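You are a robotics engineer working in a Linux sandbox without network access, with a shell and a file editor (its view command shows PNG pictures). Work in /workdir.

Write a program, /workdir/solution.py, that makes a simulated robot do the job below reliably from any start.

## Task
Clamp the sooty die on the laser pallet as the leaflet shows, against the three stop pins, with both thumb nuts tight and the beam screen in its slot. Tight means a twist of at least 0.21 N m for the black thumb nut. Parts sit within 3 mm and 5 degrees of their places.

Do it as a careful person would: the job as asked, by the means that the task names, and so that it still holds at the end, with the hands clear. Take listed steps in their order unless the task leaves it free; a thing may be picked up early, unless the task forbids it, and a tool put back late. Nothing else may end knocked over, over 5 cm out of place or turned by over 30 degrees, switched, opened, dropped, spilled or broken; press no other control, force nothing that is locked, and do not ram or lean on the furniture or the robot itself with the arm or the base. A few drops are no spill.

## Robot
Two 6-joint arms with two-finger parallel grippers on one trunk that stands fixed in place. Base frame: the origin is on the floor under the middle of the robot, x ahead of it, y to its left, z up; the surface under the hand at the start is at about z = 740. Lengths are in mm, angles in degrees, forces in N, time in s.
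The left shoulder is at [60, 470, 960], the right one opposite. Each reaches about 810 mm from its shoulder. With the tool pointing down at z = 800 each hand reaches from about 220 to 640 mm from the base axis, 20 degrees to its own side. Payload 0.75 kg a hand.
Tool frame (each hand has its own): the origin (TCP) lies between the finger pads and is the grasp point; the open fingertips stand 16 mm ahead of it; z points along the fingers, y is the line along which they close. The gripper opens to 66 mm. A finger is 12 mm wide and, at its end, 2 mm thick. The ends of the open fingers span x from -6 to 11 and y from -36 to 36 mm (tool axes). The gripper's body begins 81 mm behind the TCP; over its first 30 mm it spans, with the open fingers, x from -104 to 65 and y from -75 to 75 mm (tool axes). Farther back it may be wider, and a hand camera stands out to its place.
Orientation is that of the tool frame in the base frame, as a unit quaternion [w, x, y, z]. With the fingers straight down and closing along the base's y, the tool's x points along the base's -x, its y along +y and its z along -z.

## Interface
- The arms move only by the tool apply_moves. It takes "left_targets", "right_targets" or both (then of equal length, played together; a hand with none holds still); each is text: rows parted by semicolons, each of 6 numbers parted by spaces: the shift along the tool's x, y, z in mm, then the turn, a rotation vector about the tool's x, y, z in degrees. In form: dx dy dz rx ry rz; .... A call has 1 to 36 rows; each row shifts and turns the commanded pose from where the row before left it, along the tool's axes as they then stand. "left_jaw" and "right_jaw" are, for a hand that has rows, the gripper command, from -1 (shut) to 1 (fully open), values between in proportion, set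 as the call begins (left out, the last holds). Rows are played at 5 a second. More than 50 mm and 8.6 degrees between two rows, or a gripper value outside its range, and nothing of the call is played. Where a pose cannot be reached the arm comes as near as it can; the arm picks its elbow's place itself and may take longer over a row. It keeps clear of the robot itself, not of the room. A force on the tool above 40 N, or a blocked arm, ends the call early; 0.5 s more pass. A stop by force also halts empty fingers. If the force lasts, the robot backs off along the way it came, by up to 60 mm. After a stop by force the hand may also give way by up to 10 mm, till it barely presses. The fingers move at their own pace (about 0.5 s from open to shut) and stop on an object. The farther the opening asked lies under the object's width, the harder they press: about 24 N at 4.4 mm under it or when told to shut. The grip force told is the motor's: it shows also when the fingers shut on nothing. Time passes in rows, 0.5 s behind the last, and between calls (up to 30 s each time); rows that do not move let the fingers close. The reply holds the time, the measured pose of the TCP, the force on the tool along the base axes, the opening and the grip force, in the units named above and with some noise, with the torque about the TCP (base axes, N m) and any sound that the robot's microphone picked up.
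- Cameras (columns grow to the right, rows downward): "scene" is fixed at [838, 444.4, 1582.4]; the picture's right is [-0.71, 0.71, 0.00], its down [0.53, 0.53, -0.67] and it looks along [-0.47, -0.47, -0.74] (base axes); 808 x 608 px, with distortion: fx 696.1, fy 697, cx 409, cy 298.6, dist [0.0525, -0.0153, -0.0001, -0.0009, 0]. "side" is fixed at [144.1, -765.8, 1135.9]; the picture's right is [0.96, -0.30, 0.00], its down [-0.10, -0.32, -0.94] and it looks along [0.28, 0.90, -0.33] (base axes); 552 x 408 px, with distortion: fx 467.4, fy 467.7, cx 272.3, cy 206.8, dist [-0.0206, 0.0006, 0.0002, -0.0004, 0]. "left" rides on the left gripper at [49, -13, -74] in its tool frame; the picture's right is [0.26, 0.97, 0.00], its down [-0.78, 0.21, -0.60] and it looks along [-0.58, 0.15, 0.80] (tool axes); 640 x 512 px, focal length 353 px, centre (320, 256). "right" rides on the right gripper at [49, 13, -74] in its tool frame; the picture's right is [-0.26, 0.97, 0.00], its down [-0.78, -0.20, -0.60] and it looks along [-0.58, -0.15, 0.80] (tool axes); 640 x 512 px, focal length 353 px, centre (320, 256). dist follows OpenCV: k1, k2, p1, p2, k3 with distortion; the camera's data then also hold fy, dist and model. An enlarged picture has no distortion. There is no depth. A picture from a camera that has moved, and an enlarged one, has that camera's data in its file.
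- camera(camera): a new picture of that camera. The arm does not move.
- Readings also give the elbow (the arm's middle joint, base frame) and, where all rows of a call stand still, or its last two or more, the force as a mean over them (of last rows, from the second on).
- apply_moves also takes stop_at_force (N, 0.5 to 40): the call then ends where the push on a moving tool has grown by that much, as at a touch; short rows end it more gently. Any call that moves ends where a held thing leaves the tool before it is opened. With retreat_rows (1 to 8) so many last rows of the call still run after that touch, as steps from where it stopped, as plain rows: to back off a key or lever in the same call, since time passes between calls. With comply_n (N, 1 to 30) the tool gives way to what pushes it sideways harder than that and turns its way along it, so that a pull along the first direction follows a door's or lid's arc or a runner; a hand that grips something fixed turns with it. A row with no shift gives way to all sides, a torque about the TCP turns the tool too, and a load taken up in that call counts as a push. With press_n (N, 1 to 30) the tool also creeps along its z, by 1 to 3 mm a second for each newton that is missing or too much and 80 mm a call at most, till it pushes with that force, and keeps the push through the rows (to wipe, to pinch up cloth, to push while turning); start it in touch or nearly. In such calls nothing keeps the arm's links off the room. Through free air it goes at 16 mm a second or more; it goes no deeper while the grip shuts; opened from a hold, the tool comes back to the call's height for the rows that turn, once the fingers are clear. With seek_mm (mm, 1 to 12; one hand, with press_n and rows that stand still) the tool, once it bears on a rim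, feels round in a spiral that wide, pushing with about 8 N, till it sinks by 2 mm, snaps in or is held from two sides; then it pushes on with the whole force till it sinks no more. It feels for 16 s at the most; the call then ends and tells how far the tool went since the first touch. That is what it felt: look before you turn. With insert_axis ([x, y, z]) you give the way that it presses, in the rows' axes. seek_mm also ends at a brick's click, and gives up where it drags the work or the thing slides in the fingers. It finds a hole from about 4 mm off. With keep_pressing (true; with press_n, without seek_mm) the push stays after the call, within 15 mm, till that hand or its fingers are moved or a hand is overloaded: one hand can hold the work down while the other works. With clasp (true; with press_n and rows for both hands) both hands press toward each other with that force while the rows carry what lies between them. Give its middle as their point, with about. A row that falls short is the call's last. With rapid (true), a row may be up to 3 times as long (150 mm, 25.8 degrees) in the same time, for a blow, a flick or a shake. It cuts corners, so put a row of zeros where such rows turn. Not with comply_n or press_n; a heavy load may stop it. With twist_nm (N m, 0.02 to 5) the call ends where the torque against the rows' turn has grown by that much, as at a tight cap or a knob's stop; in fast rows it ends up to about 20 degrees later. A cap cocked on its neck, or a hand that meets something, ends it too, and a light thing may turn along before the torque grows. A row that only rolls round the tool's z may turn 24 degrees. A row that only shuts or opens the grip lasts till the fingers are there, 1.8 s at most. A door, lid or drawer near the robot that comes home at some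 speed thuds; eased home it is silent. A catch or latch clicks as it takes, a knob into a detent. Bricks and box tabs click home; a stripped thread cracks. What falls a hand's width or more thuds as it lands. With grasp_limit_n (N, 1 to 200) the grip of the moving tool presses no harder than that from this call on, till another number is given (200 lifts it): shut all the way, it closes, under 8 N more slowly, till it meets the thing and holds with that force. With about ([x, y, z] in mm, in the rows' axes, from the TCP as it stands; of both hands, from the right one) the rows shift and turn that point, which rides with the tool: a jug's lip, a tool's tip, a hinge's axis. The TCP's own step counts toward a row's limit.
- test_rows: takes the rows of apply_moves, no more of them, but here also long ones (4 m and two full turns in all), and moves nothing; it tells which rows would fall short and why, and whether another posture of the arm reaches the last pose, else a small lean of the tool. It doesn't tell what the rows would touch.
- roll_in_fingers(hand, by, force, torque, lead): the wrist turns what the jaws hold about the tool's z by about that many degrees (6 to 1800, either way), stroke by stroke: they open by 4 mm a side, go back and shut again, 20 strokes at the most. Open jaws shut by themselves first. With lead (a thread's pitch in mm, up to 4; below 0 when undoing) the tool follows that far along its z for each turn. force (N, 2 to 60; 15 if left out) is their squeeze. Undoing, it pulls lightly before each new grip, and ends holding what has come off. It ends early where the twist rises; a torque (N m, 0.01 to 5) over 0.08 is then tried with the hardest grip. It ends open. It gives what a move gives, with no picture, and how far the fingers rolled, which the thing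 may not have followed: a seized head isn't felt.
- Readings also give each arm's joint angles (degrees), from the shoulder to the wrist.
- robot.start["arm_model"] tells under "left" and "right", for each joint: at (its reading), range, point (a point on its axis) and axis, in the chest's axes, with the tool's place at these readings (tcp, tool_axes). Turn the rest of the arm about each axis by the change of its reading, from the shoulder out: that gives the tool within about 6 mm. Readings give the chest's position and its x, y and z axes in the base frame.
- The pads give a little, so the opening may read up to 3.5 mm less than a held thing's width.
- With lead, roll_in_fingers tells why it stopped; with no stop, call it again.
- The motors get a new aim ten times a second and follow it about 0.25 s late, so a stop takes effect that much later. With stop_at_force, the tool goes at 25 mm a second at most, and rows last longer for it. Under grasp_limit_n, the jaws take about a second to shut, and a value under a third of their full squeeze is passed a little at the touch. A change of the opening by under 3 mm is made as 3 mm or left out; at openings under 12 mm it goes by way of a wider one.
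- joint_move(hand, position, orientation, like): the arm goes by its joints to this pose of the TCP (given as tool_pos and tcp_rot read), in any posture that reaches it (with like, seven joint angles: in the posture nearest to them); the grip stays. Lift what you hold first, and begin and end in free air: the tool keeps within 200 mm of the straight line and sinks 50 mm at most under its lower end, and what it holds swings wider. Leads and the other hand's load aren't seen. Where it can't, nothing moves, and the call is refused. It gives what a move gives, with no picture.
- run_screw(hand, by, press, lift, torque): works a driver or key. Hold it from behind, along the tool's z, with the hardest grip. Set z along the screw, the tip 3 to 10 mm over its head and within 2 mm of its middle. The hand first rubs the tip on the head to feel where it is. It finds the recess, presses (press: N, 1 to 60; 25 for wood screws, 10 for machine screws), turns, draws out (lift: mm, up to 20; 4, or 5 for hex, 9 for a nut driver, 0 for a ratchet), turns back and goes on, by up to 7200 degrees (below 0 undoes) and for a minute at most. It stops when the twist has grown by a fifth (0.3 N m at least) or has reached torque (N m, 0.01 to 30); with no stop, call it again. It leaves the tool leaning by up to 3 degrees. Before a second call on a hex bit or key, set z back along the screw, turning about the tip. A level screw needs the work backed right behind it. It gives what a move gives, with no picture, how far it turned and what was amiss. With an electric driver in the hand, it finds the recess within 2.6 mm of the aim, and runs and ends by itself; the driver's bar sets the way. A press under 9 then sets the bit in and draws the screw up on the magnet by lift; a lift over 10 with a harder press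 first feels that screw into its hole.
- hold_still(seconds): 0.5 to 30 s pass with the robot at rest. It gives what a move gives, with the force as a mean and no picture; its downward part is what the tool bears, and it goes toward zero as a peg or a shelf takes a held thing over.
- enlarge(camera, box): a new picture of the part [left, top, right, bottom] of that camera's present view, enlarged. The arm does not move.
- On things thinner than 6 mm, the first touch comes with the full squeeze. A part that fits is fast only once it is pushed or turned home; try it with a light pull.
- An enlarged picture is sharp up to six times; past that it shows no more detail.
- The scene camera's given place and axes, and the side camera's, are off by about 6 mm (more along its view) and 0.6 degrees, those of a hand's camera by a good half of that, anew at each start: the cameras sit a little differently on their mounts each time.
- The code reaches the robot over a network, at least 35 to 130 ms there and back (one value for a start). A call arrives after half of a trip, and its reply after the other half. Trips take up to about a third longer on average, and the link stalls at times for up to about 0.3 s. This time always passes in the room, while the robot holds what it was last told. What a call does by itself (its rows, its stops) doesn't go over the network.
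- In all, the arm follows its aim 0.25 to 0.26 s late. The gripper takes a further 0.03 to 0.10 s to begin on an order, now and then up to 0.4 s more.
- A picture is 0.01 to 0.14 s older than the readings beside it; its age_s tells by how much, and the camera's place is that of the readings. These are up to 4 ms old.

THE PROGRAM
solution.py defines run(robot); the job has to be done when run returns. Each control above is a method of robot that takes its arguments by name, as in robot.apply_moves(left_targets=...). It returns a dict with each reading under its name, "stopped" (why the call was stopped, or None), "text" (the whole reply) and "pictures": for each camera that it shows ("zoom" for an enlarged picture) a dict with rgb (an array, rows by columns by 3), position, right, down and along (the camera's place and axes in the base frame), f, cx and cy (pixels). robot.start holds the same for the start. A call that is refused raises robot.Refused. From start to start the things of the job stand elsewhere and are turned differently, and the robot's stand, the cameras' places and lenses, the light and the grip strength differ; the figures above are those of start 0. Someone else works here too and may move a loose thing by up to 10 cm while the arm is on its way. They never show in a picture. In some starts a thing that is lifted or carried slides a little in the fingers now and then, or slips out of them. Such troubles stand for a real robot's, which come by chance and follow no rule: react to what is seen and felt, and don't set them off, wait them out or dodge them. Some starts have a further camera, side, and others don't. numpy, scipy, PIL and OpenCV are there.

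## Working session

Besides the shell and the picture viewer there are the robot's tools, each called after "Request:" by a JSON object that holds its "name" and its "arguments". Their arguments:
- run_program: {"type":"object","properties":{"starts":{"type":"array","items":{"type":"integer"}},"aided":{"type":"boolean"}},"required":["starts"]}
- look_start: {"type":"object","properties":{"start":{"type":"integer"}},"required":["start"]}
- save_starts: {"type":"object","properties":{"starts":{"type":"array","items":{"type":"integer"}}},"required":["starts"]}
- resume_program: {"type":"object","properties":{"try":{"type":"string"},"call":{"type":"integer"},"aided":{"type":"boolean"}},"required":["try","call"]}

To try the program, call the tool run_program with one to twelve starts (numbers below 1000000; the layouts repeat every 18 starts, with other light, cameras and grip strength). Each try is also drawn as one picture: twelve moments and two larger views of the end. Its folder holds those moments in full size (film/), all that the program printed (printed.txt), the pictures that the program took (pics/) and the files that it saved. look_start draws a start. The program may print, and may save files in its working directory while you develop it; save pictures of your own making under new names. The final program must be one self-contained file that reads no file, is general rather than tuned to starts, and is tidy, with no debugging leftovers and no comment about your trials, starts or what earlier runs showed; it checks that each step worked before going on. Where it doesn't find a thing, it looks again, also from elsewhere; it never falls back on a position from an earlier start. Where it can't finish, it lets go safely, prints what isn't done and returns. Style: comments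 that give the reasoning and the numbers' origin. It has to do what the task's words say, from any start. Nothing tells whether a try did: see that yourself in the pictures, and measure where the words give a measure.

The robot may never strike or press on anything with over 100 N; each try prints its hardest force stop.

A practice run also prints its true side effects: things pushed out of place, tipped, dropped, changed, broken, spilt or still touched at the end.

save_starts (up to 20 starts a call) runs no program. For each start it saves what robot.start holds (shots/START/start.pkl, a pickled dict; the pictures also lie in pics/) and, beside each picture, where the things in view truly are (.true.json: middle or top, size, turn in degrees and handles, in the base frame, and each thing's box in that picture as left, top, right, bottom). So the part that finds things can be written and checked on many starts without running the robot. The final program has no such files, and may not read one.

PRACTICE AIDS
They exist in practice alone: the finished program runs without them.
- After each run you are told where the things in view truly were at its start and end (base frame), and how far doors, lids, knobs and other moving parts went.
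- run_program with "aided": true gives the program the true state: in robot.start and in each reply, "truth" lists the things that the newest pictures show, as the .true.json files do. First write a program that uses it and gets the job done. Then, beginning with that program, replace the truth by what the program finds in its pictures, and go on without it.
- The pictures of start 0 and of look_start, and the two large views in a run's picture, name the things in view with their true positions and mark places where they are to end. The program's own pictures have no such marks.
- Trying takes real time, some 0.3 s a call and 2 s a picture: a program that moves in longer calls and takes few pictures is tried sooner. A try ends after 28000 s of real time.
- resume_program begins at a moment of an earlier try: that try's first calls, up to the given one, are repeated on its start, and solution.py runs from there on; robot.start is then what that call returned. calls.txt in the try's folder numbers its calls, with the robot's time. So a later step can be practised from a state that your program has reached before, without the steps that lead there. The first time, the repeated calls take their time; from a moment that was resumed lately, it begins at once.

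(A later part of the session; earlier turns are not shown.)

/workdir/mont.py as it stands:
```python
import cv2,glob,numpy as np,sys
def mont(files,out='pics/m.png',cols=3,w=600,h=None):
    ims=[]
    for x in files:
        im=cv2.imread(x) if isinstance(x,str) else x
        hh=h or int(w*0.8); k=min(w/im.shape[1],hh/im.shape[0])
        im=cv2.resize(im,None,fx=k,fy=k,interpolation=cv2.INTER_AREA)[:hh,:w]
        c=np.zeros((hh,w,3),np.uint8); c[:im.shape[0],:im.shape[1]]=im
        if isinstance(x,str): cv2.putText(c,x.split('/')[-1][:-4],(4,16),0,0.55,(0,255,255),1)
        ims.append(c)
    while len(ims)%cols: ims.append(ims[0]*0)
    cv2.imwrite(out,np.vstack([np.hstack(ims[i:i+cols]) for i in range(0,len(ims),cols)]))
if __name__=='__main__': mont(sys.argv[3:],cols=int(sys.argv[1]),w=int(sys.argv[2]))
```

Request:
{"name": "run_program", "arguments": {"starts": [108,109,110,111,113,118,119,120,121,122,123,124]}}

```text
start 108: the program ran to its end; ended at 1622 s after 1067 calls; force stops 0; side effects: none; picture: runs/022_start108/film.png
truly, at the start (base frame, mm): stop pin middle [491.0, 292.0, 771.0], turned -36.0 degrees; stop pin middle [424.0, 274.0, 771.0], turned -54.0 degrees; stop pin middle [462.0, 203.0, 771.0], turned -90.0 degrees; sooty die middle [399.0, -154.0, 761.0], turned 73.0 degrees; rest bar middle [454.0, 337.0, 762.0], turned -117.0 degrees; heel post middle [427.0, 237.0, 779.0], turned -55.0 degrees; strap clamp middle [310.0, -65.0, 766.0], turned -90.0 degrees; rest bar middle [355.0, 389.0, 750.0], turned 165.0 degrees; heel post middle [390.0, 359.0, 767.0], turned 8.0 degrees; strap clamp middle [310.0, -198.0, 766.0], turned -90.0 degrees; beam screen middle [472.0, -198.0, 787.0], turned -90.0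 degrees; black thumb nut middle [274.0, 183.0, 759.0], turned -128.0 degrees; black thumb nut middle [325.0, 90.0, 759.0], turned -14.0 degrees; laser pallet middle [424.0, 30.0, 794.0], turned -90.0 degrees; cream kit board middle [382.0, 30.0, 754.0], turned -90.0 degrees; pallet leaflet middle [700.0, -55.0, 873.0], turned -75.0 degrees
truly, at the end (base frame, mm): stop pin middle [424.0, 81.0, 779.0], turned 55.0 degrees; stop pin middle [456.0, 6.0, 779.0], turned 136.0 degrees; stop pin middle [456.0, 54.0, 779.0], turned 10.0 degrees; sooty die middle [423.0, 31.0, 797.0], turned 89.0 degrees; rest bar middle [423.0, 54.0, 777.0], turned -91.0 degrees; heel post middle [424.0, 130.0, 787.0], turned 15.0 degrees; strap clamp middle [423.0, 102.0, 812.0], turned 90.0 degrees; rest bar middle [423.0, 6.0, 777.0], turned -90.0 degrees; heel post middle [423.0, -70.0, 787.0], turned -112.0 degrees; strap clamp middle [422.0, -41.0, 812.0], turned -89.0 degrees; beam screen middle [475.0, 30.0, 794.0], turned -90.0 degrees; black thumb nut middle [423.0, -40.0, 825.0], turned -64.0 degrees; black thumb nut middle [423.0, 100.0, 825.0], turned -49.0 degrees; blue t-shirt middle [593.0, -471.0, 786.0], its own corners (two of the hem, then the upper outer ends) [[636.0, -373.0, 742.0], [617.0, -405.0, 741.0], [553.0, -374.0, 771.0], [567.0, -375.0, 744.0]], the middle of its top edge [572.0, -530.0, 819.0], 12% lying open
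Done: all parts seen in place, both nuts tight.

start 109: the program ran to its end; ended at 1983 s after 1213 calls; force stops 0; side effects: none; picture: runs/022_start109/film.png
truly, at the start (base frame, mm): stop pin middle [552.0, 440.0, 759.0], turned 62.0 degrees; stop pin middle [483.0, 396.0, 771.0], turned -93.0 degrees; stop pin middle [461.0, 268.0, 771.0], turned -35.0 degrees; sooty die middle [446.0, -100.0, 761.0], turned 149.0 degrees; rest bar middle [426.0, 309.0, 762.0], turned 175.0 degrees; heel post middle [423.0, 357.0, 779.0], turned 89.0 degrees; strap clamp middle [360.0, -15.0, 766.0], turned -90.0 degrees; rest bar middle [372.0, 378.0, 762.0], turned -118.0 degrees; heel post middle [497.0, 452.0, 767.0], turned 1.0 degrees; strap clamp middle [360.0, -148.0, 766.0], turned -90.0 degrees; beam screen middle [522.0, -148.0, 787.0], turned -90.0 degrees; black thumb nut middle [399.0, 234.0, 759.0], turned -154.0 degrees; black thumb nut middle [337.0, 108.0, 759.0], turned 51.0 degrees; laser pallet middle [474.0, 80.0, 794.0], turned -90.0 degrees; cream kit board middle [432.0, 80.0, 754.0], turned -90.0 degrees; pallet leaflet middle [710.0, 108.0, 873.0], turned -92.0 degrees
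truly, at the end (base frame, mm): stop pin middle [508.0, 103.0, 779.0], turned 131.0 degrees; stop pin middle [508.0, 55.0, 779.0], turned -93.0 degrees; stop pin middle [476.0, 130.0, 779.0], turned 55.0 degrees; sooty die middle [475.0, 79.0, 797.0], turned 90.0 degrees; rest bar middle [475.0, 103.0, 777.0], turned 90.0 degrees; heel post middle [476.0, 179.0, 786.0], turned 159.0 degrees; strap clamp middle [476.0, 151.0, 812.0], turned 90.0 degrees; rest bar middle [475.0, 55.0, 777.0], turned 90.0 degrees; heel post middle [475.0, -21.0, 787.0], turned -127.0 degrees; strap clamp middle [475.0, 7.0, 812.0], turned -90.0 degrees; beam screen middle [527.0, 78.0, 794.0], turned -90.0 degrees; black thumb nut middle [476.0, 149.0, 825.0], turned 133.0 degrees; black thumb nut middle [475.0, 9.0, 825.0], turned 117.0 degrees; blue t-shirt middle [643.0, -421.0, 786.0], its own corners (two of the hem, then the upper outer ends) [[686.0, -323.0, 742.0], [668.0, -355.0, 741.0], [604.0, -324.0, 771.0], [618.0, -325.0, 744.0]], the middle of its top edge [622.0, -479.0, 819.0], 12% lying open
Trouble: the right arm was stopped: stopped in row 6 (right hand): the held thing left the tool; the commanded pose is now the measured one
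Trouble: the left arm was stopped: stopped in row 4 (left hand): the held thing left the tool; the commanded pose is now the measured one
Done: all parts seen in place, both nuts tight.

start 110: the program ran to its end; ended at 1914 s after 1226 calls; force stops 0; side effects: none; picture: runs/022_start110/film.png
truly, at the start (base frame, mm): stop pin middle [503.0, 345.0, 759.0], turned 63.0 degrees; stop pin middle [555.0, 249.0, 759.0], turned 136.0 degrees; stop pin middle [531.0, 133.0, 771.0], turned 6.0 degrees; sooty die middle [439.0, -269.0, 761.0], turned 20.0 degrees; rest bar middle [355.0, 327.0, 746.0], turned 9.0 degrees; heel post middle [547.0, 357.0, 767.0], turned -130.0 degrees; strap clamp middle [360.0, -115.0, 766.0], turned -90.0 degrees; rest bar middle [426.0, 192.0, 762.0], turned 158.0 degrees; heel post middle [453.0, 316.0, 767.0], turned -160.0 degrees; strap clamp middle [360.0, -248.0, 766.0], turned -90.0 degrees; beam screen middle [522.0, -248.0, 787.0], turned -90.0 degrees; black thumb nut middle [316.0, 115.0, 759.0], turned 59.0 degrees; black thumb nut middle [319.0, 4.0, 759.0], turned -96.0 degrees; laser pallet middle [474.0, -20.0, 794.0], turned -90.0 degrees; cream kit board middle [432.0, -20.0, 754.0], turned -90.0 degrees; pallet leaflet middle [718.0, -126.0, 873.0], turned -98.0 degrees
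truly, at the end (base frame, mm): stop pin middle [508.0, -44.0, 779.0], turned 11.0 degrees; stop pin middle [475.0, 32.0, 779.0], turned -34.0 degrees; stop pin middle [507.0, 4.0, 779.0], turned 67.0 degrees; sooty die middle [475.0, -18.0, 797.0], turned 90.0 degrees; rest bar middle [474.0, -43.0, 777.0], turned -90.0 degrees; heel post middle [475.0, -119.0, 787.0], turned 47.0 degrees; strap clamp middle [475.0, -91.0, 812.0], turned -89.0 degrees; rest bar middle [474.0, 5.0, 777.0], turned -90.0 degrees; heel post middle [475.0, 81.0, 787.0], turned -81.0 degrees; strap clamp middle [475.0, 53.0, 812.0], turned 90.0 degrees; beam screen middle [526.0, -20.0, 794.0], turned -90.0 degrees; black thumb nut middle [475.0, -89.0, 825.0], turned -43.0 degrees; black thumb nut middle [475.0, 51.0, 825.0], turned -130.0 degrees; blue t-shirt middle [643.0, -521.0, 786.0], its own corners (two of the hem, then the upper outer ends) [[686.0, -423.0, 742.0], [667.0, -455.0, 741.0], [603.0, -424.0, 771.0], [617.0, -425.0, 744.0]], the middle of its top edge [622.0, -580.0, 819.0], 12% lying open
Trouble: the right arm was stopped: stopped in row 5 (right hand): the held thing left the tool; the commanded pose is now the measured one
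Done: all parts seen in place, both nuts tight.

start 111: the program ran to its end; ended at 1760 s after 1107 calls; force stops 0; side effects: none; picture: runs/022_start111/film.png
truly, at the start (base frame, mm): stop pin middle [481.0, 463.0, 759.0], turned 59.0 degrees; stop pin middle [442.0, 348.0, 771.0], turned 109.0 degrees; stop pin middle [462.0, 253.0, 771.0], turned -90.0 degrees; sooty die middle [394.0, -148.0, 761.0], turned -90.0 degrees; rest bar middle [368.0, 456.0, 750.0], turned 142.0 degrees; heel post middle [421.0, 458.0, 767.0], turned 159.0 degrees; strap clamp middle [310.0, -15.0, 766.0], turned -90.0 degrees; rest bar middle [370.0, 337.0, 762.0], turned -13.0 degrees; heel post middle [454.0, 291.0, 779.0], turned -37.0 degrees; strap clamp middle [310.0, -148.0, 766.0], turned -90.0 degrees; beam screen middle [472.0, -148.0, 787.0], turned -90.0 degrees; black thumb nut middle [271.0, 218.0, 759.0], turned -18.0 degrees; black thumb nut middle [313.0, 136.0, 759.0], turned 113.0 degrees; laser pallet middle [424.0, 80.0, 794.0], turned -90.0 degrees; cream kit board middle [382.0, 80.0, 754.0], turned -90.0 degrees; pallet leaflet middle [694.0, -21.0, 873.0], turned -99.0 degrees
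truly, at the end (base frame, mm): stop pin middle [458.0, 102.0, 779.0], turned 56.0 degrees; stop pin middle [426.0, 130.0, 779.0], turned -161.0 degrees; stop pin middle [458.0, 54.0, 779.0], turned 20.0 degrees; sooty die middle [426.0, 80.0, 797.0], turned 89.0 degrees; rest bar middle [425.0, 55.0, 777.0], turned 90.0 degrees; heel post middle [425.0, -21.0, 786.0], turned -71.0 degrees; strap clamp middle [426.0, 151.0, 812.0], turned 91.0 degrees; rest bar middle [425.0, 103.0, 777.0], turned -91.0 degrees; heel post middle [426.0, 178.0, 786.0], turned 33.0 degrees; strap clamp middle [425.0, 7.0, 812.0], turned -89.0 degrees; beam screen middle [477.0, 78.0, 794.0], turned -90.0 degrees; black thumb nut middle [425.0, 9.0, 825.0], turned 3.0 degrees; black thumb nut middle [425.0, 149.0, 825.0], turned 78.0 degrees; blue t-shirt middle [593.0, -421.0, 786.0], its own corners (two of the hem, then the upper outer ends) [[636.0, -323.0, 742.0], [617.0, -355.0, 741.0], [553.0, -324.0, 771.0], [567.0, -325.0, 744.0]], the middle of its top edge [572.0, -480.0, 819.0], 12% lying open
Done: all parts seen in place, both nuts tight.

start 113: the program ran to its end; ended at 1610 s after 1055 calls; force stops 0; side effects: none; picture: runs/022_start113/film.png
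truly, at the start (base frame, mm): stop pin middle [412.0, 391.0, 771.0], turned 115.0 degrees; stop pin middle [431.0, 329.0, 771.0], turned 105.0 degrees; stop pin middle [479.0, 248.0, 771.0], turned 59.0 degrees; sooty die middle [394.0, -148.0, 761.0], turned -90.0 degrees; rest bar middle [521.0, 335.0, 750.0], turned 145.0 degrees; heel post middle [440.0, 377.0, 779.0], turned -172.0 degrees; strap clamp middle [310.0, -15.0, 766.0], turned -90.0 degrees; rest bar middle [469.0, 427.0, 750.0], turned -26.0 degrees; heel post middle [378.0, 431.0, 767.0], turned -103.0 degrees; strap clamp middle [310.0, -148.0, 766.0], turned -90.0 degrees; beam screen middle [472.0, -148.0, 787.0], turned -90.0 degrees; black thumb nut middle [277.0, 194.0, 759.0], turned 42.0 degrees; black thumb nut middle [329.0, 116.0, 759.0], turned 25.0 degrees; laser pallet middle [424.0, 80.0, 794.0], turned -90.0 degrees; cream kit board middle [382.0, 80.0, 754.0], turned -90.0 degrees; pallet leaflet middle [672.0, -31.0, 873.0], turned -81.0 degrees
truly, at the end (base frame, mm): stop pin middle [457.0, 103.0, 779.0], turned 115.0 degrees; stop pin middle [457.0, 55.0, 779.0], turned -98.0 degrees; stop pin middle [425.0, 130.0, 779.0], turned 149.0 degrees; sooty die middle [424.0, 79.0, 797.0], turned 90.0 degrees; rest bar middle [425.0, 103.0, 777.0], turned -90.0 degrees; heel post middle [425.0, -21.0, 787.0], turned -3.0 degrees; strap clamp middle [425.0, 150.0, 812.0], turned 90.0 degrees; rest bar middle [424.0, 55.0, 777.0], turned -90.0 degrees; heel post middle [425.0, 179.0, 786.0], turned -33.0 degrees; strap clamp middle [424.0, 7.0, 812.0], turned -90.0 degrees; beam screen middle [476.0, 79.0, 794.0], turned -90.0 degrees; black thumb nut middle [425.0, 149.0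, 825.0], turned -6.0 degrees; black thumb nut middle [424.0, 9.0, 825.0], turned 169.0 degrees; blue t-shirt middle [593.0, -421.0, 786.0], its own corners (two of the hem, then the upper outer ends) [[636.0, -323.0, 742.0], [617.0, -355.0, 741.0], [553.0, -324.0, 771.0], [567.0, -325.0, 744.0]], the middle of its top edge [572.0, -480.0, 819.0], 12% lying open; cream kit board middle [382.0, 80.0, 754.0], turned -90.0 degrees; laser pallet middle [425.0, 79.0, 794.0], turned -90.0 degrees
Done: all parts seen in place, both nuts tight.

start 118: the program ran to its end; ended at 1959 s after 1169 calls; force stops 0; side effects: none; picture: runs/022_start118/film.png
truly, at the start (base frame, mm): stop pin middle [562.0, 357.0, 759.0], turned 13.0 degrees; stop pin middle [500.0, 331.0, 771.0], turned -147.0 degrees; stop pin middle [582.0, 257.0, 748.0], turned -91.0 degrees; sooty die middle [418.0, -100.0, 761.0], turned 90.0 degrees; rest bar middle [466.0, 376.0, 762.0], turned -167.0 degrees; heel post middle [531.0, 459.0, 767.0], turned -46.0 degrees; strap clamp middle [360.0, -15.0, 766.0], turned -90.0 degrees; rest bar middle [388.0, 392.0, 762.0], turned 0.0 degrees; heel post middle [363.0, 283.0, 779.0], turned -157.0 degrees; strap clamp middle [360.0, -148.0, 766.0], turned -90.0 degrees; beam screen middle [522.0, -148.0, 787.0], turned -90.0 degrees; black thumb nut middle [325.0, 235.0, 759.0], turned 109.0 degrees; black thumb nut middle [360.0, 95.0, 759.0], turned -90.0 degrees; laser pallet middle [474.0, 80.0, 794.0], turned -90.0 degrees; cream kit board middle [432.0, 80.0, 754.0], turned -90.0 degrees
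truly, at the end (base frame, mm): stop pin middle [507.0, 56.0, 779.0], turned 132.0 degrees; stop pin middle [507.0, 104.0, 779.0], turned -137.0 degrees; stop pin middle [475.0, 131.0, 779.0], turned -124.0 degrees; sooty die middle [474.0, 81.0, 797.0], turned 90.0 degrees; rest bar middle [474.0, 56.0, 777.0], turned -91.0 degrees; heel post middle [475.0, 180.0, 787.0], turned 23.0 degrees; strap clamp middle [475.0, 152.0, 812.0], turned 90.0 degrees; rest bar middle [474.0, 104.0, 777.0], turned 90.0 degrees; heel post middle [474.0, -20.0, 786.0], turned -98.0 degrees; strap clamp middle [474.0, 8.0, 812.0], turned -89.0 degrees; beam screen middle [526.0, 80.0, 794.0], turned -90.0 degrees; black thumb nut middle [474.0, 10.0, 825.0], turned -42.0 degrees; black thumb nut middle [474.0, 150.0, 825.0], turned 103.0 degrees; blue t-shirt middle [643.0, -421.0, 786.0], its own corners (two of the hem, then the upper outer ends) [[686.0, -323.0, 742.0], [667.0, -355.0, 741.0], [603.0, -324.0, 771.0], [617.0, -325.0, 744.0]], the middle of its top edge [622.0, -480.0, 819.0], 12% lying open
Done: all parts seen in place, both nuts tight.

start 119: the program ran to its end; ended at 2033 s after 1245 calls; force stops 0; side effects: none; picture: runs/022_start119/film.png
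truly, at the start (base frame, mm): stop pin middle [563.0, 321.0, 759.0], turned -42.0 degrees; stop pin middle [485.0, 282.0, 771.0], turned 77.0 degrees; stop pin middle [574.0, 217.0, 748.0], turned -90.0 degrees; sooty die middle [435.0, -274.0, 761.0], turned 92.0 degrees; rest bar middle [372.0, 300.0, 762.0], turned -90.0 degrees; heel post middle [421.0, 357.0, 767.0], turned -61.0 degrees; strap clamp middle [360.0, -65.0, 766.0], turned -90.0 degrees; rest bar middle [364.0, 387.0, 750.0], turned 64.0 degrees; heel post middle [365.0, 271.0, 779.0], turned 81.0 degrees; strap clamp middle [360.0, -198.0, 766.0], turned -90.0 degrees; beam screen middle [522.0, -198.0, 787.0], turned -90.0 degrees; black thumb nut middle [298.0, 128.0, 753.0], turned -95.0 degrees; black thumb nut middle [301.0, -16.0, 753.0], turned -93.0 degrees; cream kit board middle [432.0, 30.0, 754.0], turned -90.0 degrees; laser pallet middle [474.0, 30.0, 794.0], turned -90.0 degrees; pallet leaflet middle [732.0, 52.0, 873.0], turned -81.0 degrees
truly, at the end (base frame, mm): stop pin middle [509.0, 57.0, 779.0], turned 148.0 degrees; stop pin middle [509.0, 9.0, 779.0], turned -173.0 degrees; stop pin middle [476.0, 83.0, 779.0], turned -169.0 degrees; sooty die middle [476.0, 33.0, 797.0], turned 90.0 degrees; rest bar middle [475.0, 57.0, 777.0], turned 90.0 degrees; heel post middle [476.0, 132.0, 786.0], turned 10.0 degrees; strap clamp middle [476.0, 104.0, 812.0], turned 90.0 degrees; rest bar middle [476.0, 8.0, 777.0], turned 90.0 degrees; heel post middle [476.0, -68.0, 787.0], turned -29.0 degrees; strap clamp middle [476.0, -39.0, 812.0], turned -90.0 degrees; beam screen middle [528.0, 32.0, 794.0], turned -90.0 degrees; black thumb nut middle [476.0, -38.0, 825.0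], turned 33.0 degrees; black thumb nut middle [476.0, 102.0, 825.0], turned 166.0 degrees; blue t-shirt middle [643.0, -471.0, 786.0], its own corners (two of the hem, then the upper outer ends) [[686.0, -373.0, 742.0], [667.0, -405.0, 741.0], [603.0, -374.0, 771.0], [617.0, -375.0, 744.0]], the middle of its top edge [622.0, -530.0, 819.0], 12% lying open
Done: all parts seen in place, both nuts tight.

start 120: the program ran to its end; ended at 2307 s after 1389 calls; force stops 0; side effects: none; picture: runs/022_start120/film.png
truly, at the start (base frame, mm): stop pin middle [562.0, 315.0, 771.0], turned -90.0 degrees; stop pin middle [639.0, 259.0, 748.0], turned 86.0 degrees; stop pin middle [512.0, 175.0, 771.0], turned -69.0 degrees; sooty die middle [496.0, -249.0, 761.0], turned 146.0 degrees; rest bar middle [514.0, 239.0, 762.0], turned 174.0 degrees; heel post middle [605.0, 350.0, 767.0], turned -29.0 degrees; strap clamp middle [410.0, -65.0, 766.0], turned -90.0 degrees; rest bar middle [436.0, 364.0, 758.0], turned -27.0 degrees; heel post middle [478.0, 334.0, 779.0], turned 132.0 degrees; strap clamp middle [410.0, -198.0, 766.0], turned -90.0 degrees; beam screen middle [572.0, -198.0, 787.0], turned -90.0 degrees; black thumb nut middle [410.0, 115.0, 759.0], turned -90.0 degrees; black thumb nut middle [367.0, 26.0, 759.0], turned -173.0 degrees; cream kit board middle [482.0, 30.0, 754.0], turned -90.0 degrees; laser pallet middle [524.0, 30.0, 794.0], turned -90.0 degrees; blue t-shirt middle [693.0, -471.0, 786.0], its own corners (two of the hem, then the upper outer ends) [[736.0, -373.0, 742.0], [717.0, -405.0, 741.0], [653.0, -374.0, 771.0], [667.0, -375.0, 744.0]], the middle of its top edge [672.0, -530.0, 819.0], 12% lying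 open
truly, at the end (base frame, mm): stop pin middle [557.0, 5.0, 779.0], turned 1.0 degrees; stop pin middle [525.0, 81.0, 779.0], turned 79.0 degrees; stop pin middle [557.0, 53.0, 779.0], turned -169.0 degrees; sooty die middle [525.0, 30.0, 797.0], turned 90.0 degrees; rest bar middle [524.0, 6.0, 777.0], turned -90.0 degrees; heel post middle [525.0, 130.0, 787.0], turned -89.0 degrees; strap clamp middle [525.0, 101.0, 812.0], turned 90.0 degrees; rest bar middle [524.0, 54.0, 777.0], turned -90.0 degrees; heel post middle [524.0, -70.0, 786.0], turned -169.0 degrees; strap clamp middle [524.0, -42.0, 812.0], turned -90.0 degrees; beam screen middle [577.0, 30.0, 794.0], turned -90.0 degrees; black thumb nut middle [524.0, -40.0, 825.0], turned -169.0 degrees; black thumb nut middle [525.0, 100.0, 825.0], turned -156.0 degrees
Done: all parts seen in place, both nuts tight.

start 121: the program ran to its end; ended at 1980 s after 1215 calls; force stops 0; side effects: none; picture: runs/022_start121/film.png
truly, at the start (base frame, mm): stop pin middle [493.0, 375.0, 771.0], turned 9.0 degrees; stop pin middle [447.0, 292.0, 771.0], turned -44.0 degrees; stop pin middle [432.0, 251.0, 771.0], turned 23.0 degrees; sooty die middle [394.0, -148.0, 761.0], turned -90.0 degrees; rest bar middle [358.0, 373.0, 762.0], turned -5.0 degrees; heel post middle [487.0, 421.0, 767.0], turned 177.0 degrees; strap clamp middle [310.0, -15.0, 766.0], turned -90.0 degrees; rest bar middle [414.0, 350.0, 762.0], turned 21.0 degrees; heel post middle [538.0, 293.0, 749.0], turned 96.0 degrees; strap clamp middle [310.0, -148.0, 766.0], turned -90.0 degrees; beam screen middle [472.0, -148.0, 787.0], turned -90.0 degrees; black thumb nut middle [312.0, 206.0, 759.0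], turned -86.0 degrees; black thumb nut middle [275.0, 101.0, 759.0], turned -177.0 degrees; laser pallet middle [424.0, 80.0, 794.0], turned -90.0 degrees; cream kit board middle [382.0, 80.0, 754.0], turned -90.0 degrees; blue t-shirt middle [593.0, -421.0, 786.0], its own corners (two of the hem, then the upper outer ends) [[636.0, -323.0, 742.0], [617.0, -355.0, 741.0], [553.0, -324.0, 771.0], [567.0, -325.0, 744.0]], the middle of its top edge [572.0, -480.0, 819.0], 12% lying open
truly, at the end (base frame, mm): stop pin middle [425.0, 131.0, 779.0], turned 101.0 degrees; stop pin middle [457.0, 56.0, 779.0], turned 137.0 degrees; stop pin middle [457.0, 103.0, 779.0], turned 23.0 degrees; sooty die middle [424.0, 81.0, 797.0], turned 89.0 degrees; rest bar middle [424.0, 55.0, 777.0], turned -90.0 degrees; heel post middle [425.0, 180.0, 786.0], turned -113.0 degrees; strap clamp middle [425.0, 152.0, 812.0], turned 90.0 degrees; rest bar middle [424.0, 104.0, 777.0], turned 89.0 degrees; heel post middle [424.0, -21.0, 786.0], turned 179.0 degrees; strap clamp middle [424.0, 8.0, 812.0], turned -90.0 degrees; beam screen middle [476.0, 80.0, 794.0], turned -90.0 degrees; black thumb nut middle [425.0, 150.0, 825.0], turned -129.0 degrees; black thumb nut middle [424.0, 10.0, 825.0], turned -106.0 degrees; blue t-shirt middle [593.0, -421.0, 786.0], its own corners (two of the hem, then the upper outer ends) [[636.0, -323.0, 742.0], [617.0, -355.0, 741.0], [553.0, -324.0, 771.0], [567.0, -325.0, 744.0]], the middle of its top edge [572.0, -480.0, 819.0], 12% lying open
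Trouble: the die is not where it was
Trouble: the left arm was stopped: stopped in row 6 (left hand): the held thing left the tool; the commanded pose is now the measured one
Done: all parts seen in place, both nuts tight.

start 122: the program ran to its end; ended at 1593 s after 1048 calls; force stops 0; side effects: none; picture: runs/022_start122/film.png
truly, at the start (base frame, mm): stop pin middle [438.0, 508.0, 759.0], turned 126.0 degrees; stop pin middle [420.0, 371.0, 771.0], turned 33.0 degrees; stop pin middle [452.0, 316.0, 771.0], turned -169.0 degrees; sooty die middle [394.0, -98.0, 761.0], turned -90.0 degrees; rest bar middle [379.0, 409.0, 762.0], turned 3.0 degrees; heel post middle [357.0, 496.0, 767.0], turned -50.0 degrees; strap clamp middle [310.0, 35.0, 766.0], turned -90.0 degrees; rest bar middle [368.0, 353.0, 762.0], turned -179.0 degrees; heel post middle [496.0, 488.0, 767.0], turned 44.0 degrees; strap clamp middle [310.0, -98.0, 766.0], turned -90.0 degrees; beam screen middle [472.0, -98.0, 787.0], turned -90.0 degrees; black thumb nut middle [359.0, 286.0, 759.0], turned -87.0 degrees; black thumb nut middle [282.0, 176.0, 759.0], turned 140.0 degrees; laser pallet middle [424.0, 130.0, 794.0], turned -90.0 degrees; cream kit board middle [382.0, 130.0, 754.0], turned -90.0 degrees; pallet leaflet middle [706.0, 150.0, 873.0], turned -96.0 degrees
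truly, at the end (base frame, mm): stop pin middle [425.0, 180.0, 779.0], turned -144.0 degrees; stop pin middle [458.0, 152.0, 779.0], turned 33.0 degrees; stop pin middle [458.0, 105.0, 779.0], turned -169.0 degrees; sooty die middle [426.0, 128.0, 797.0], turned -90.0 degrees; rest bar middle [425.0, 105.0, 777.0], turned -90.0 degrees; heel post middle [425.0, 228.0, 786.0], turned 19.0 degrees; strap clamp middle [425.0, 200.0, 812.0], turned 90.0 degrees; rest bar middle [425.0, 153.0, 777.0], turned 90.0 degrees; heel post middle [425.0, 28.0, 786.0], turned 144.0 degrees; strap clamp middle [425.0, 57.0, 812.0], turned -90.0 degrees; beam screen middle [477.0, 128.0, 794.0], turned -90.0 degrees; black thumb nut middle [425.0, 59.0, 825.0], turned -121.0 degrees; black thumb nut middle [425.0, 199.0, 825.0], turned 83.0 degrees; blue t-shirt middle [593.0, -371.0, 786.0], its own corners (two of the hem, then the upper outer ends) [[636.0, -273.0, 742.0], [618.0, -305.0, 741.0], [554.0, -274.0, 771.0], [568.0, -275.0, 744.0]], the middle of its top edge [572.0, -429.0, 819.0], 12% lying open; cream kit board middle [383.0, 129.0, 754.0], turned -90.0 degrees; laser pallet middle [425.0, 129.0, 794.0], turned -90.0 degrees
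Done: all parts seen in place, both nuts tight.

start 123: the program ran to its end; ended at 926 s after 463 calls; force stops 0; side effects: none; picture: runs/022_start123/film.png
truly, at the start (base frame, mm): stop pin middle [545.0, 459.0, 759.0], turned -116.0 degrees; stop pin middle [621.0, 391.0, 759.0], turned 106.0 degrees; stop pin middle [562.0, 253.0, 771.0], turned -90.0 degrees; sooty die middle [476.0, -136.0, 761.0], turned 102.0 degrees; rest bar middle [487.0, 353.0, 762.0], turned 118.0 degrees; heel post middle [589.0, 429.0, 767.0], turned 158.0 degrees; strap clamp middle [410.0, -15.0, 766.0], turned -90.0 degrees; rest bar middle [465.0, 416.0, 750.0], turned 82.0 degrees; heel post middle [616.0, 343.0, 767.0], turned -129.0 degrees; strap clamp middle [410.0, -148.0, 766.0], turned -90.0 degrees; beam screen middle [572.0, -148.0, 787.0], turned -90.0 degrees; black thumb nut middle [410.0, 219.0, 759.0], turned 109.0 degrees; black thumb nut middle [393.0, 97.0, 759.0], turned -171.0 degrees; cream kit board middle [482.0, 80.0, 754.0], turned -90.0 degrees; laser pallet middle [524.0, 80.0, 794.0], turned -90.0 degrees
truly, at the end (base frame, mm): stop pin middle [557.0, 56.0, 779.0], turned -115.0 degrees; stop pin middle [524.0, 130.0, 779.0], turned 96.0 degrees; stop pin middle [557.0, 104.0, 779.0], turned 139.0 degrees; sooty die middle [476.0, -136.0, 761.0], turned 102.0 degrees; rest bar middle [524.0, 104.0, 777.0], turned -90.0 degrees; heel post middle [589.0, 429.0, 767.0], turned 158.0 degrees; strap clamp middle [410.0, -15.0, 766.0], turned -90.0 degrees; rest bar middle [524.0, 59.0, 777.0], turned 90.0 degrees; heel post middle [616.0, 343.0, 767.0], turned -129.0 degrees; strap clamp middle [410.0, -148.0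, 766.0], turned -90.0 degrees; beam screen middle [572.0, -148.0, 787.0], turned -90.0 degrees; black thumb nut middle [410.0, 219.0, 759.0], turned 109.0 degrees; black thumb nut middle [393.0, 97.0, 759.0], turned -171.0 degrees
Trouble: the rest bar is not where it was
Trouble: the rest bar is not where it was set down
Giving up: no hand can bring the rest bar at (0, -24) on the pallet
Not done: the rest bar at (0, -24) on the pallet is not in place; the die at (0, 0) on the pallet is not in place; the heel post at (0, 100) on the pallet is not in place; the heel post at (0, -100) on the pallet is not in place; the strap clamp at (0, 72) on the pallet is not in place; the strap clamp at (0, -72) on the pallet is not in place; the thumb nut at (0, 70) on the pallet is not in place; the thumb nut at (0, -70) on the pallet is not in place; the beam screen at (52, 0) on the pallet is not in place; a thumb nut is not tight; a thumb nut is not tight

start 124: the program ran to its end; ended at 1738 s after 1105 calls; force stops 0; side effects: none; picture: runs/022_start124/film.png
truly, at the start (base frame, mm): stop pin middle [480.0, 367.0, 771.0], turned -169.0 degrees; stop pin middle [460.0, 302.0, 771.0], turned 178.0 degrees; stop pin middle [529.0, 245.0, 771.0], turned -157.0 degrees; sooty die middle [444.0, -148.0, 761.0], turned -90.0 degrees; rest bar middle [550.0, 439.0, 750.0], turned -112.0 degrees; heel post middle [433.0, 456.0, 767.0], turned -87.0 degrees; strap clamp middle [360.0, -15.0, 766.0], turned -90.0 degrees; rest bar middle [400.0, 428.0, 750.0], turned -128.0 degrees; heel post middle [498.0, 295.0, 779.0], turned -19.0 degrees; strap clamp middle [360.0, -148.0, 766.0], turned -90.0 degrees; beam screen middle [522.0, -148.0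, 787.0], turned -90.0 degrees; black thumb nut middle [365.0, 200.0, 759.0], turned 83.0 degrees; black thumb nut middle [367.0, 119.0, 759.0], turned 23.0 degrees; cream kit board middle [432.0, 80.0, 754.0], turned -90.0 degrees; laser pallet middle [474.0, 80.0, 794.0], turned -90.0 degrees
truly, at the end (base frame, mm): stop pin middle [475.0, 132.0, 779.0], turned -79.0 degrees; stop pin middle [507.0, 105.0, 779.0], turned -73.0 degrees; stop pin middle [507.0, 56.0, 779.0], turned 42.0 degrees; sooty die middle [474.0, 81.0, 797.0], turned -90.0 degrees; rest bar middle [474.0, 105.0, 777.0], turned -90.0 degrees; heel post middle [474.0, -19.0, 787.0], turned -138.0 degrees; strap clamp middle [475.0, 153.0, 812.0], turned 90.0 degrees; rest bar middle [474.0, 57.0, 777.0], turned -90.0 degrees; heel post middle [475.0, 181.0, 786.0], turned 51.0 degrees; strap clamp middle [474.0, 10.0, 812.0], turned -90.0 degrees; beam screen middle [526.0, 80.0, 794.0], turned -90.0 degrees; black thumb nut middle [474.0, 151.0, 825.0], turned 48.0 degrees; black thumb nut middle [474.0, 11.0, 825.0], turned -41.0 degrees; blue t-shirt middle [643.0, -421.0, 786.0], its own corners (two of the hem, then the upper outer ends) [[686.0, -323.0, 742.0], [668.0, -355.0, 741.0], [604.0, -324.0, 771.0], [618.0, -325.0, 744.0]], the middle of its top edge [622.0, -479.0, 819.0], 12% lying open
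Done: all parts seen in place, both nuts tight.
```

```bash
cd /workdir; cat runs/022_start123/printed.txt | cut -c1-200; awk '{printf "%s:%s:%s  ",$1,$2,$4} NR%8==0{print ""}' runs/022_start123/calls.txt | sed -n 20,48p; ls runs/022_start123/pics/*.png | wc -l; ls runs/022_start123/pics/*.png | sed 's/.*\///' | tr '\n' ' ' | cut -c1-3000
```

```text
Trouble: the rest bar is not where it was
Trouble: the rest bar is not where it was set down
Giving up: no hand can bring the rest bar at (0, -24) on the pallet
Not done: the rest bar at (0, -24) on the pallet is not in place; the die at (0, 0) on the pallet is not in place; the heel post at (0, 100) on the pallet is not in place; the heel post at (0, -100) o
153:303.7:apply_moves  154:305.4:apply_moves  155:306.9:apply_moves  156:308.7:apply_moves  157:309.8:apply_moves  158:310.8:apply_moves  159:311.8:apply_moves  160:312.9:apply_moves  
161:313.9:apply_moves  162:314.9:apply_moves  163:316.0:apply_moves  164:317.0:apply_moves  165:318.7:apply_moves  166:320.7:apply_moves  167:322.4:apply_moves  168:324.3:apply_moves  
169:326.3:apply_moves  170:326.4:camera  171:326.8:enlarge  172:336.4:apply_moves  173:340.8:apply_moves  174:341.6:joint_move  175:341.7:camera  176:342.0:enlarge  
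177:344.9:apply_moves  178:347.3:apply_moves  179:347.4:enlarge  180:349.9:apply_moves  181:351.5:apply_moves  182:352.7:apply_moves  183:354.5:apply_moves  184:362.6:apply_moves  
185:365.4:apply_moves  186:365.5:camera  187:365.7:enlarge  188:368.0:apply_moves  189:369.8:apply_moves  190:371.6:apply_moves  191:373.2:apply_moves  192:374.8:apply_moves  
193:375.8:apply_moves  194:376.8:apply_moves  195:377.9:apply_moves  196:378.9:apply_moves  197:380.0:apply_moves  198:380.9:apply_moves  199:381.9:apply_moves  200:383.6:apply_moves  
201:385.0:apply_moves  202:386.8:apply_moves  203:388.8:apply_moves  204:390.8:apply_moves  205:397.6:apply_moves  206:397.8:camera  207:398.0:enlarge  208:404.0:apply_moves  
209:404.9:joint_move  210:404.9:camera  211:405.2:enlarge  212:408.0:apply_moves  213:409.6:apply_moves  214:412.1:apply_moves  215:412.2:enlarge  216:417.8:apply_moves  
217:418.6:joint_move  218:420.0:apply_moves  219:421.0:apply_moves  220:422.0:apply_moves  221:423.0:apply_moves  222:426.8:apply_moves  223:426.9:camera  224:428.1:enlarge  
225:434.7:apply_moves  226:435.5:joint_move  227:435.6:camera  228:435.9:enlarge  229:438.9:apply_moves  230:441.3:apply_moves  231:441.4:enlarge  232:443.5:apply_moves  
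233:445.1:apply_moves  234:451.0:apply_moves  235:451.1:camera  236:451.4:enlarge  237:454.3:apply_moves  238:456.1:apply_moves  239:457.7:apply_moves  240:459.6:apply_moves  
241:461.2:apply_moves  242:462.8:apply_moves  243:463.9:apply_moves  244:464.9:apply_moves  245:465.8:apply_moves  246:466.7:apply_moves  247:467.7:apply_moves  248:468.7:apply_moves  
249:469.7:apply_moves  250:470.5:apply_moves  251:472.3:apply_moves  252:473.9:apply_moves  253:475.7:apply_moves  254:477.7:apply_moves  255:479.3:apply_moves  256:485.7:apply_moves  
257:485.8:camera  258:486.0:enlarge  259:491.2:apply_moves  260:492.0:joint_move  261:493.1:apply_moves  262:494.1:apply_moves  263:495.1:apply_moves  264:496.1:apply_moves  
265:500.9:apply_moves  266:501.0:camera  267:501.6:enlarge  268:502.0:enlarge  269:509.6:apply_moves  270:509.7:camera  271:511.1:enlarge  272:514.8:apply_moves  
273:515.0:camera  274:519.9:enlarge  275:523.9:apply_moves  276:524.0:camera  277:527.9:enlarge  278:528.4:enlarge  279:534.5:apply_moves  280:534.6:camera  
281:538.1:apply_moves  282:538.2:camera  283:542.9:apply_moves  284:543.0:camera  285:546.9:apply_moves  286:547.7:joint_move  287:552.2:apply_moves  288:552.4:camera  
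289:554.5:enlarge  290:555.0:enlarge  291:558.3:enlarge  292:562.4:apply_moves  293:562.5:camera  294:563.2:enlarge  295:567.4:apply_moves  296:568.3:joint_move  
297:572.0:apply_moves  298:572.1:camera  299:575.7:apply_moves  300:575.9:camera  301:579.7:apply_moves  302:579.9:camera  303:583.3:apply_moves  304:583.4:camera  
305:588.1:apply_moves  306:588.2:camera  307:593.1:apply_moves  308:593.3:camera  309:597.1:apply_moves  310:597.2:camera  311:601.1:apply_moves  312:601.2:camera  
313:606.0:apply_moves  314:606.1:camera  315:609.8:apply_moves  316:609.9:camera  317:613.8:apply_moves  318:613.9:camera  319:618.0:apply_moves  320:618.1:camera  
321:618.5:enlarge  322:622.2:apply_moves  323:622.3:camera  324:626.3:apply_moves  325:626.4:camera  326:630.7:apply_moves  327:630.8:camera  328:631.2:enlarge  
329:638.6:apply_moves  330:638.8:camera  331:639.7:enlarge  332:640.2:enlarge  333:645.8:apply_moves  334:645.9:camera  335:649.0:enlarge  336:652.7:apply_moves  
337:652.9:camera  338:655.4:enlarge  339:660.2:apply_moves  340:660.3:camera  341:663.4:enlarge  342:666.9:apply_moves  343:667.0:camera  344:671.7:apply_moves  
345:671.8:camera  346:676.7:apply_moves  347:677.5:joint_move  348:682.0:apply_moves  349:682.1:camera  350:683.5:enlarge  351:684.1:enlarge  352:689.9:apply_moves  
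353:690.0:camera  354:695.6:apply_moves  355:695.8:camera  356:698.6:enlarge  357:703.2:apply_moves  358:704.0:joint_move  359:707.8:apply_moves  360:707.9:camera  
361:711.6:apply_moves  362:711.8:camera  363:715.7:apply_moves  364:715.8:camera  365:719.4:apply_moves  366:719.5:camera  367:724.1:apply_moves  368:724.2:camera  
369:728.1:apply_moves  370:728.9:joint_move  371:733.5:apply_moves  372:733.6:camera  373:734.1:enlarge  374:737.9:apply_moves  375:738.0:camera  376:739.0:enlarge  
377:743.4:apply_moves  378:744.3:joint_move  379:749.1:apply_moves  380:749.2:camera  381:753.0:apply_moves  382:753.1:camera  383:756.9:apply_moves  384:757.0:camera  
191
000_left.png 000_right.png 000_scene.png 000_side.png 009_zoom.png 011_left.png 014_left.png 017_left.png 020_left.png 023_left.png 030_zoom.png 032_right.png 035_right.png 038_right.png 041_right.png 044_right.png 049_left.png 050_zoom.png 052_zoom.png 054_left.png 055_zoom.png 056_zoom.png 058_zoom.png 059_zoom.png 062_left.png 063_zoom.png 064_zoom.png 065_zoom.png 066_zoom.png 068_zoom.png 070_left.png 071_zoom.png 074_left.png 077_left.png 078_zoom.png 083_right.png 084_zoom.png 085_zoom.png 088_right.png 089_zoom.png 091_right.png 092_zoom.png 098_left.png 099_zoom.png 103_zoom.png 109_left.png 110_zoom.png 131_left.png 132_zoom.png 136_left.png 137_zoom.png 141_zoom.png 147_left.png 148_zoom.png 167_left.png 168_zoom.png 173_left.png 174_zoom.png 177_zoom.png 183_left.png 184_zoom.png 203_left.png 204_zoom.png 209_left.png 210_zoom.png 213_zoom.png 221_left.png 222_zoom.png 243_left.png 244_zoom.png 247_left.png 248_zoom.png 252_zoom.png 261_left.png 262_zoom.png 265_left.png 266_zoom.png 269_zoom.png 274_left.png 275_zoom.png 297_left.png 298_zoom.png 307_left.png 308_zoom.png 309_zoom.png 311_left.png 312_zoom.png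 314_left.png 315_zoom.png 318_left.png 319_zoom.png 320_zoom.png 322_left.png 324_left.png 326_left.png 331_right.png 332_zoom.png 333_zoom.png 334_zoom.png 336_right.png 337_zoom.png 341_left.png 343_left.png 346_left.png 348_left.png 350_left.png 352_left.png 354_left.png 356_left.png 358_left.png 360_left.png 363_left.png 365_left.png 366_zoom.png 368_left.png 370_left.png 372_left.png 373_zoom.png 375_left.png 376_zoom.png 377_zoom.png 379_left.png 380_zoom.png 383_left.png 384_zoom.png 386_left.png 387_zoom.png 389_left.png 391_left.png 395_right.png 396_zoom.png 398_zoom.png 400_right.png 402_right.png 403_zoom.png 407_left.png 409_left.png 411_left.png 413_left.png 416_left.png 420_right.png 421_zoom.png 423_right.png 424_zoom.png 428_left.png 430_left.png 432_left.png 435_left.png 436_zoom.png 438_left.png 439_zoom.png 441_left.png 443_left.png 444_zoom.png 446_left.png 447_zoom.png 449_left.png 451_left.png 453_left.png 454_zoom.png 456_left.png 457_zoom.png 460_left.png 461_zoom.png 462_zoom.png 464_left.png 465_zoom.png 466_zoom.png 468_left.png 469_zoom.png 471_left.png 473_left.png 477_right.png 478_zoom.png 481_right.png 482_zoom.png 483_zoom.png 485_right.png 489_left.png 490_zoom.png 492_left.png 494_left.png 496_left.png 498_left.png 503_right.png 504_zoom.png 505_zoom.png 509_left.png 510_zoom.png 512_left.png 513_zoom.png 
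```

View /workdir/runs/022_start123/film.png

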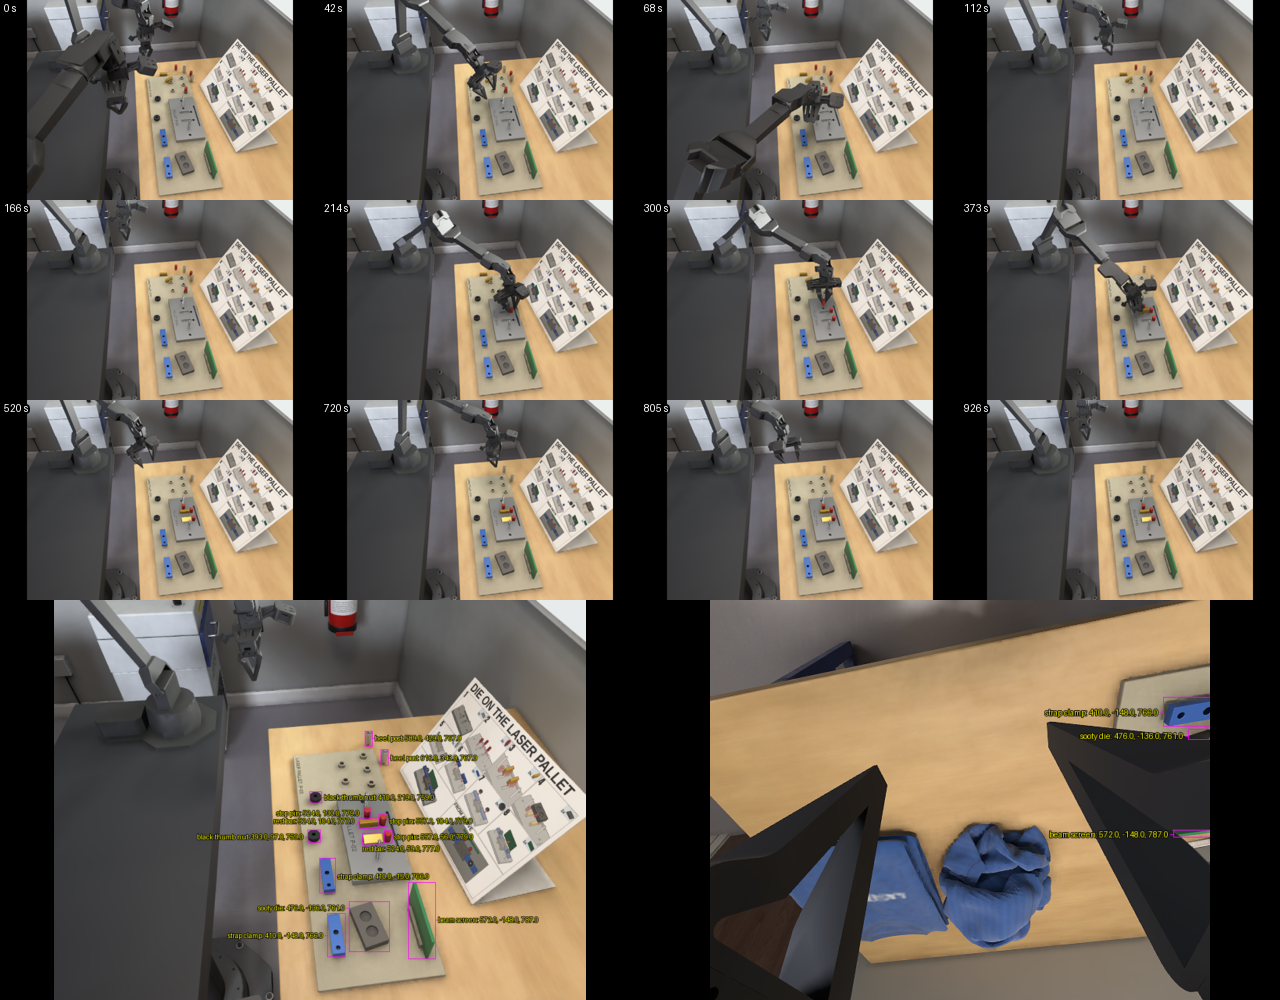

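```bash
cd /workdir; R=runs/022_start123/pics; python mont.py 4 480 $R/248_zoom.png $R/252_zoom.png $R/262_zoom.png $R/266_zoom.png $R/269_zoom.png $R/274_left.png $R/275_zoom.png $R/297_left.png $R/298_zoom.png $R/308_zoom.png $R/309_zoom.png $R/332_zoom.png
```

```text
(no output)
```

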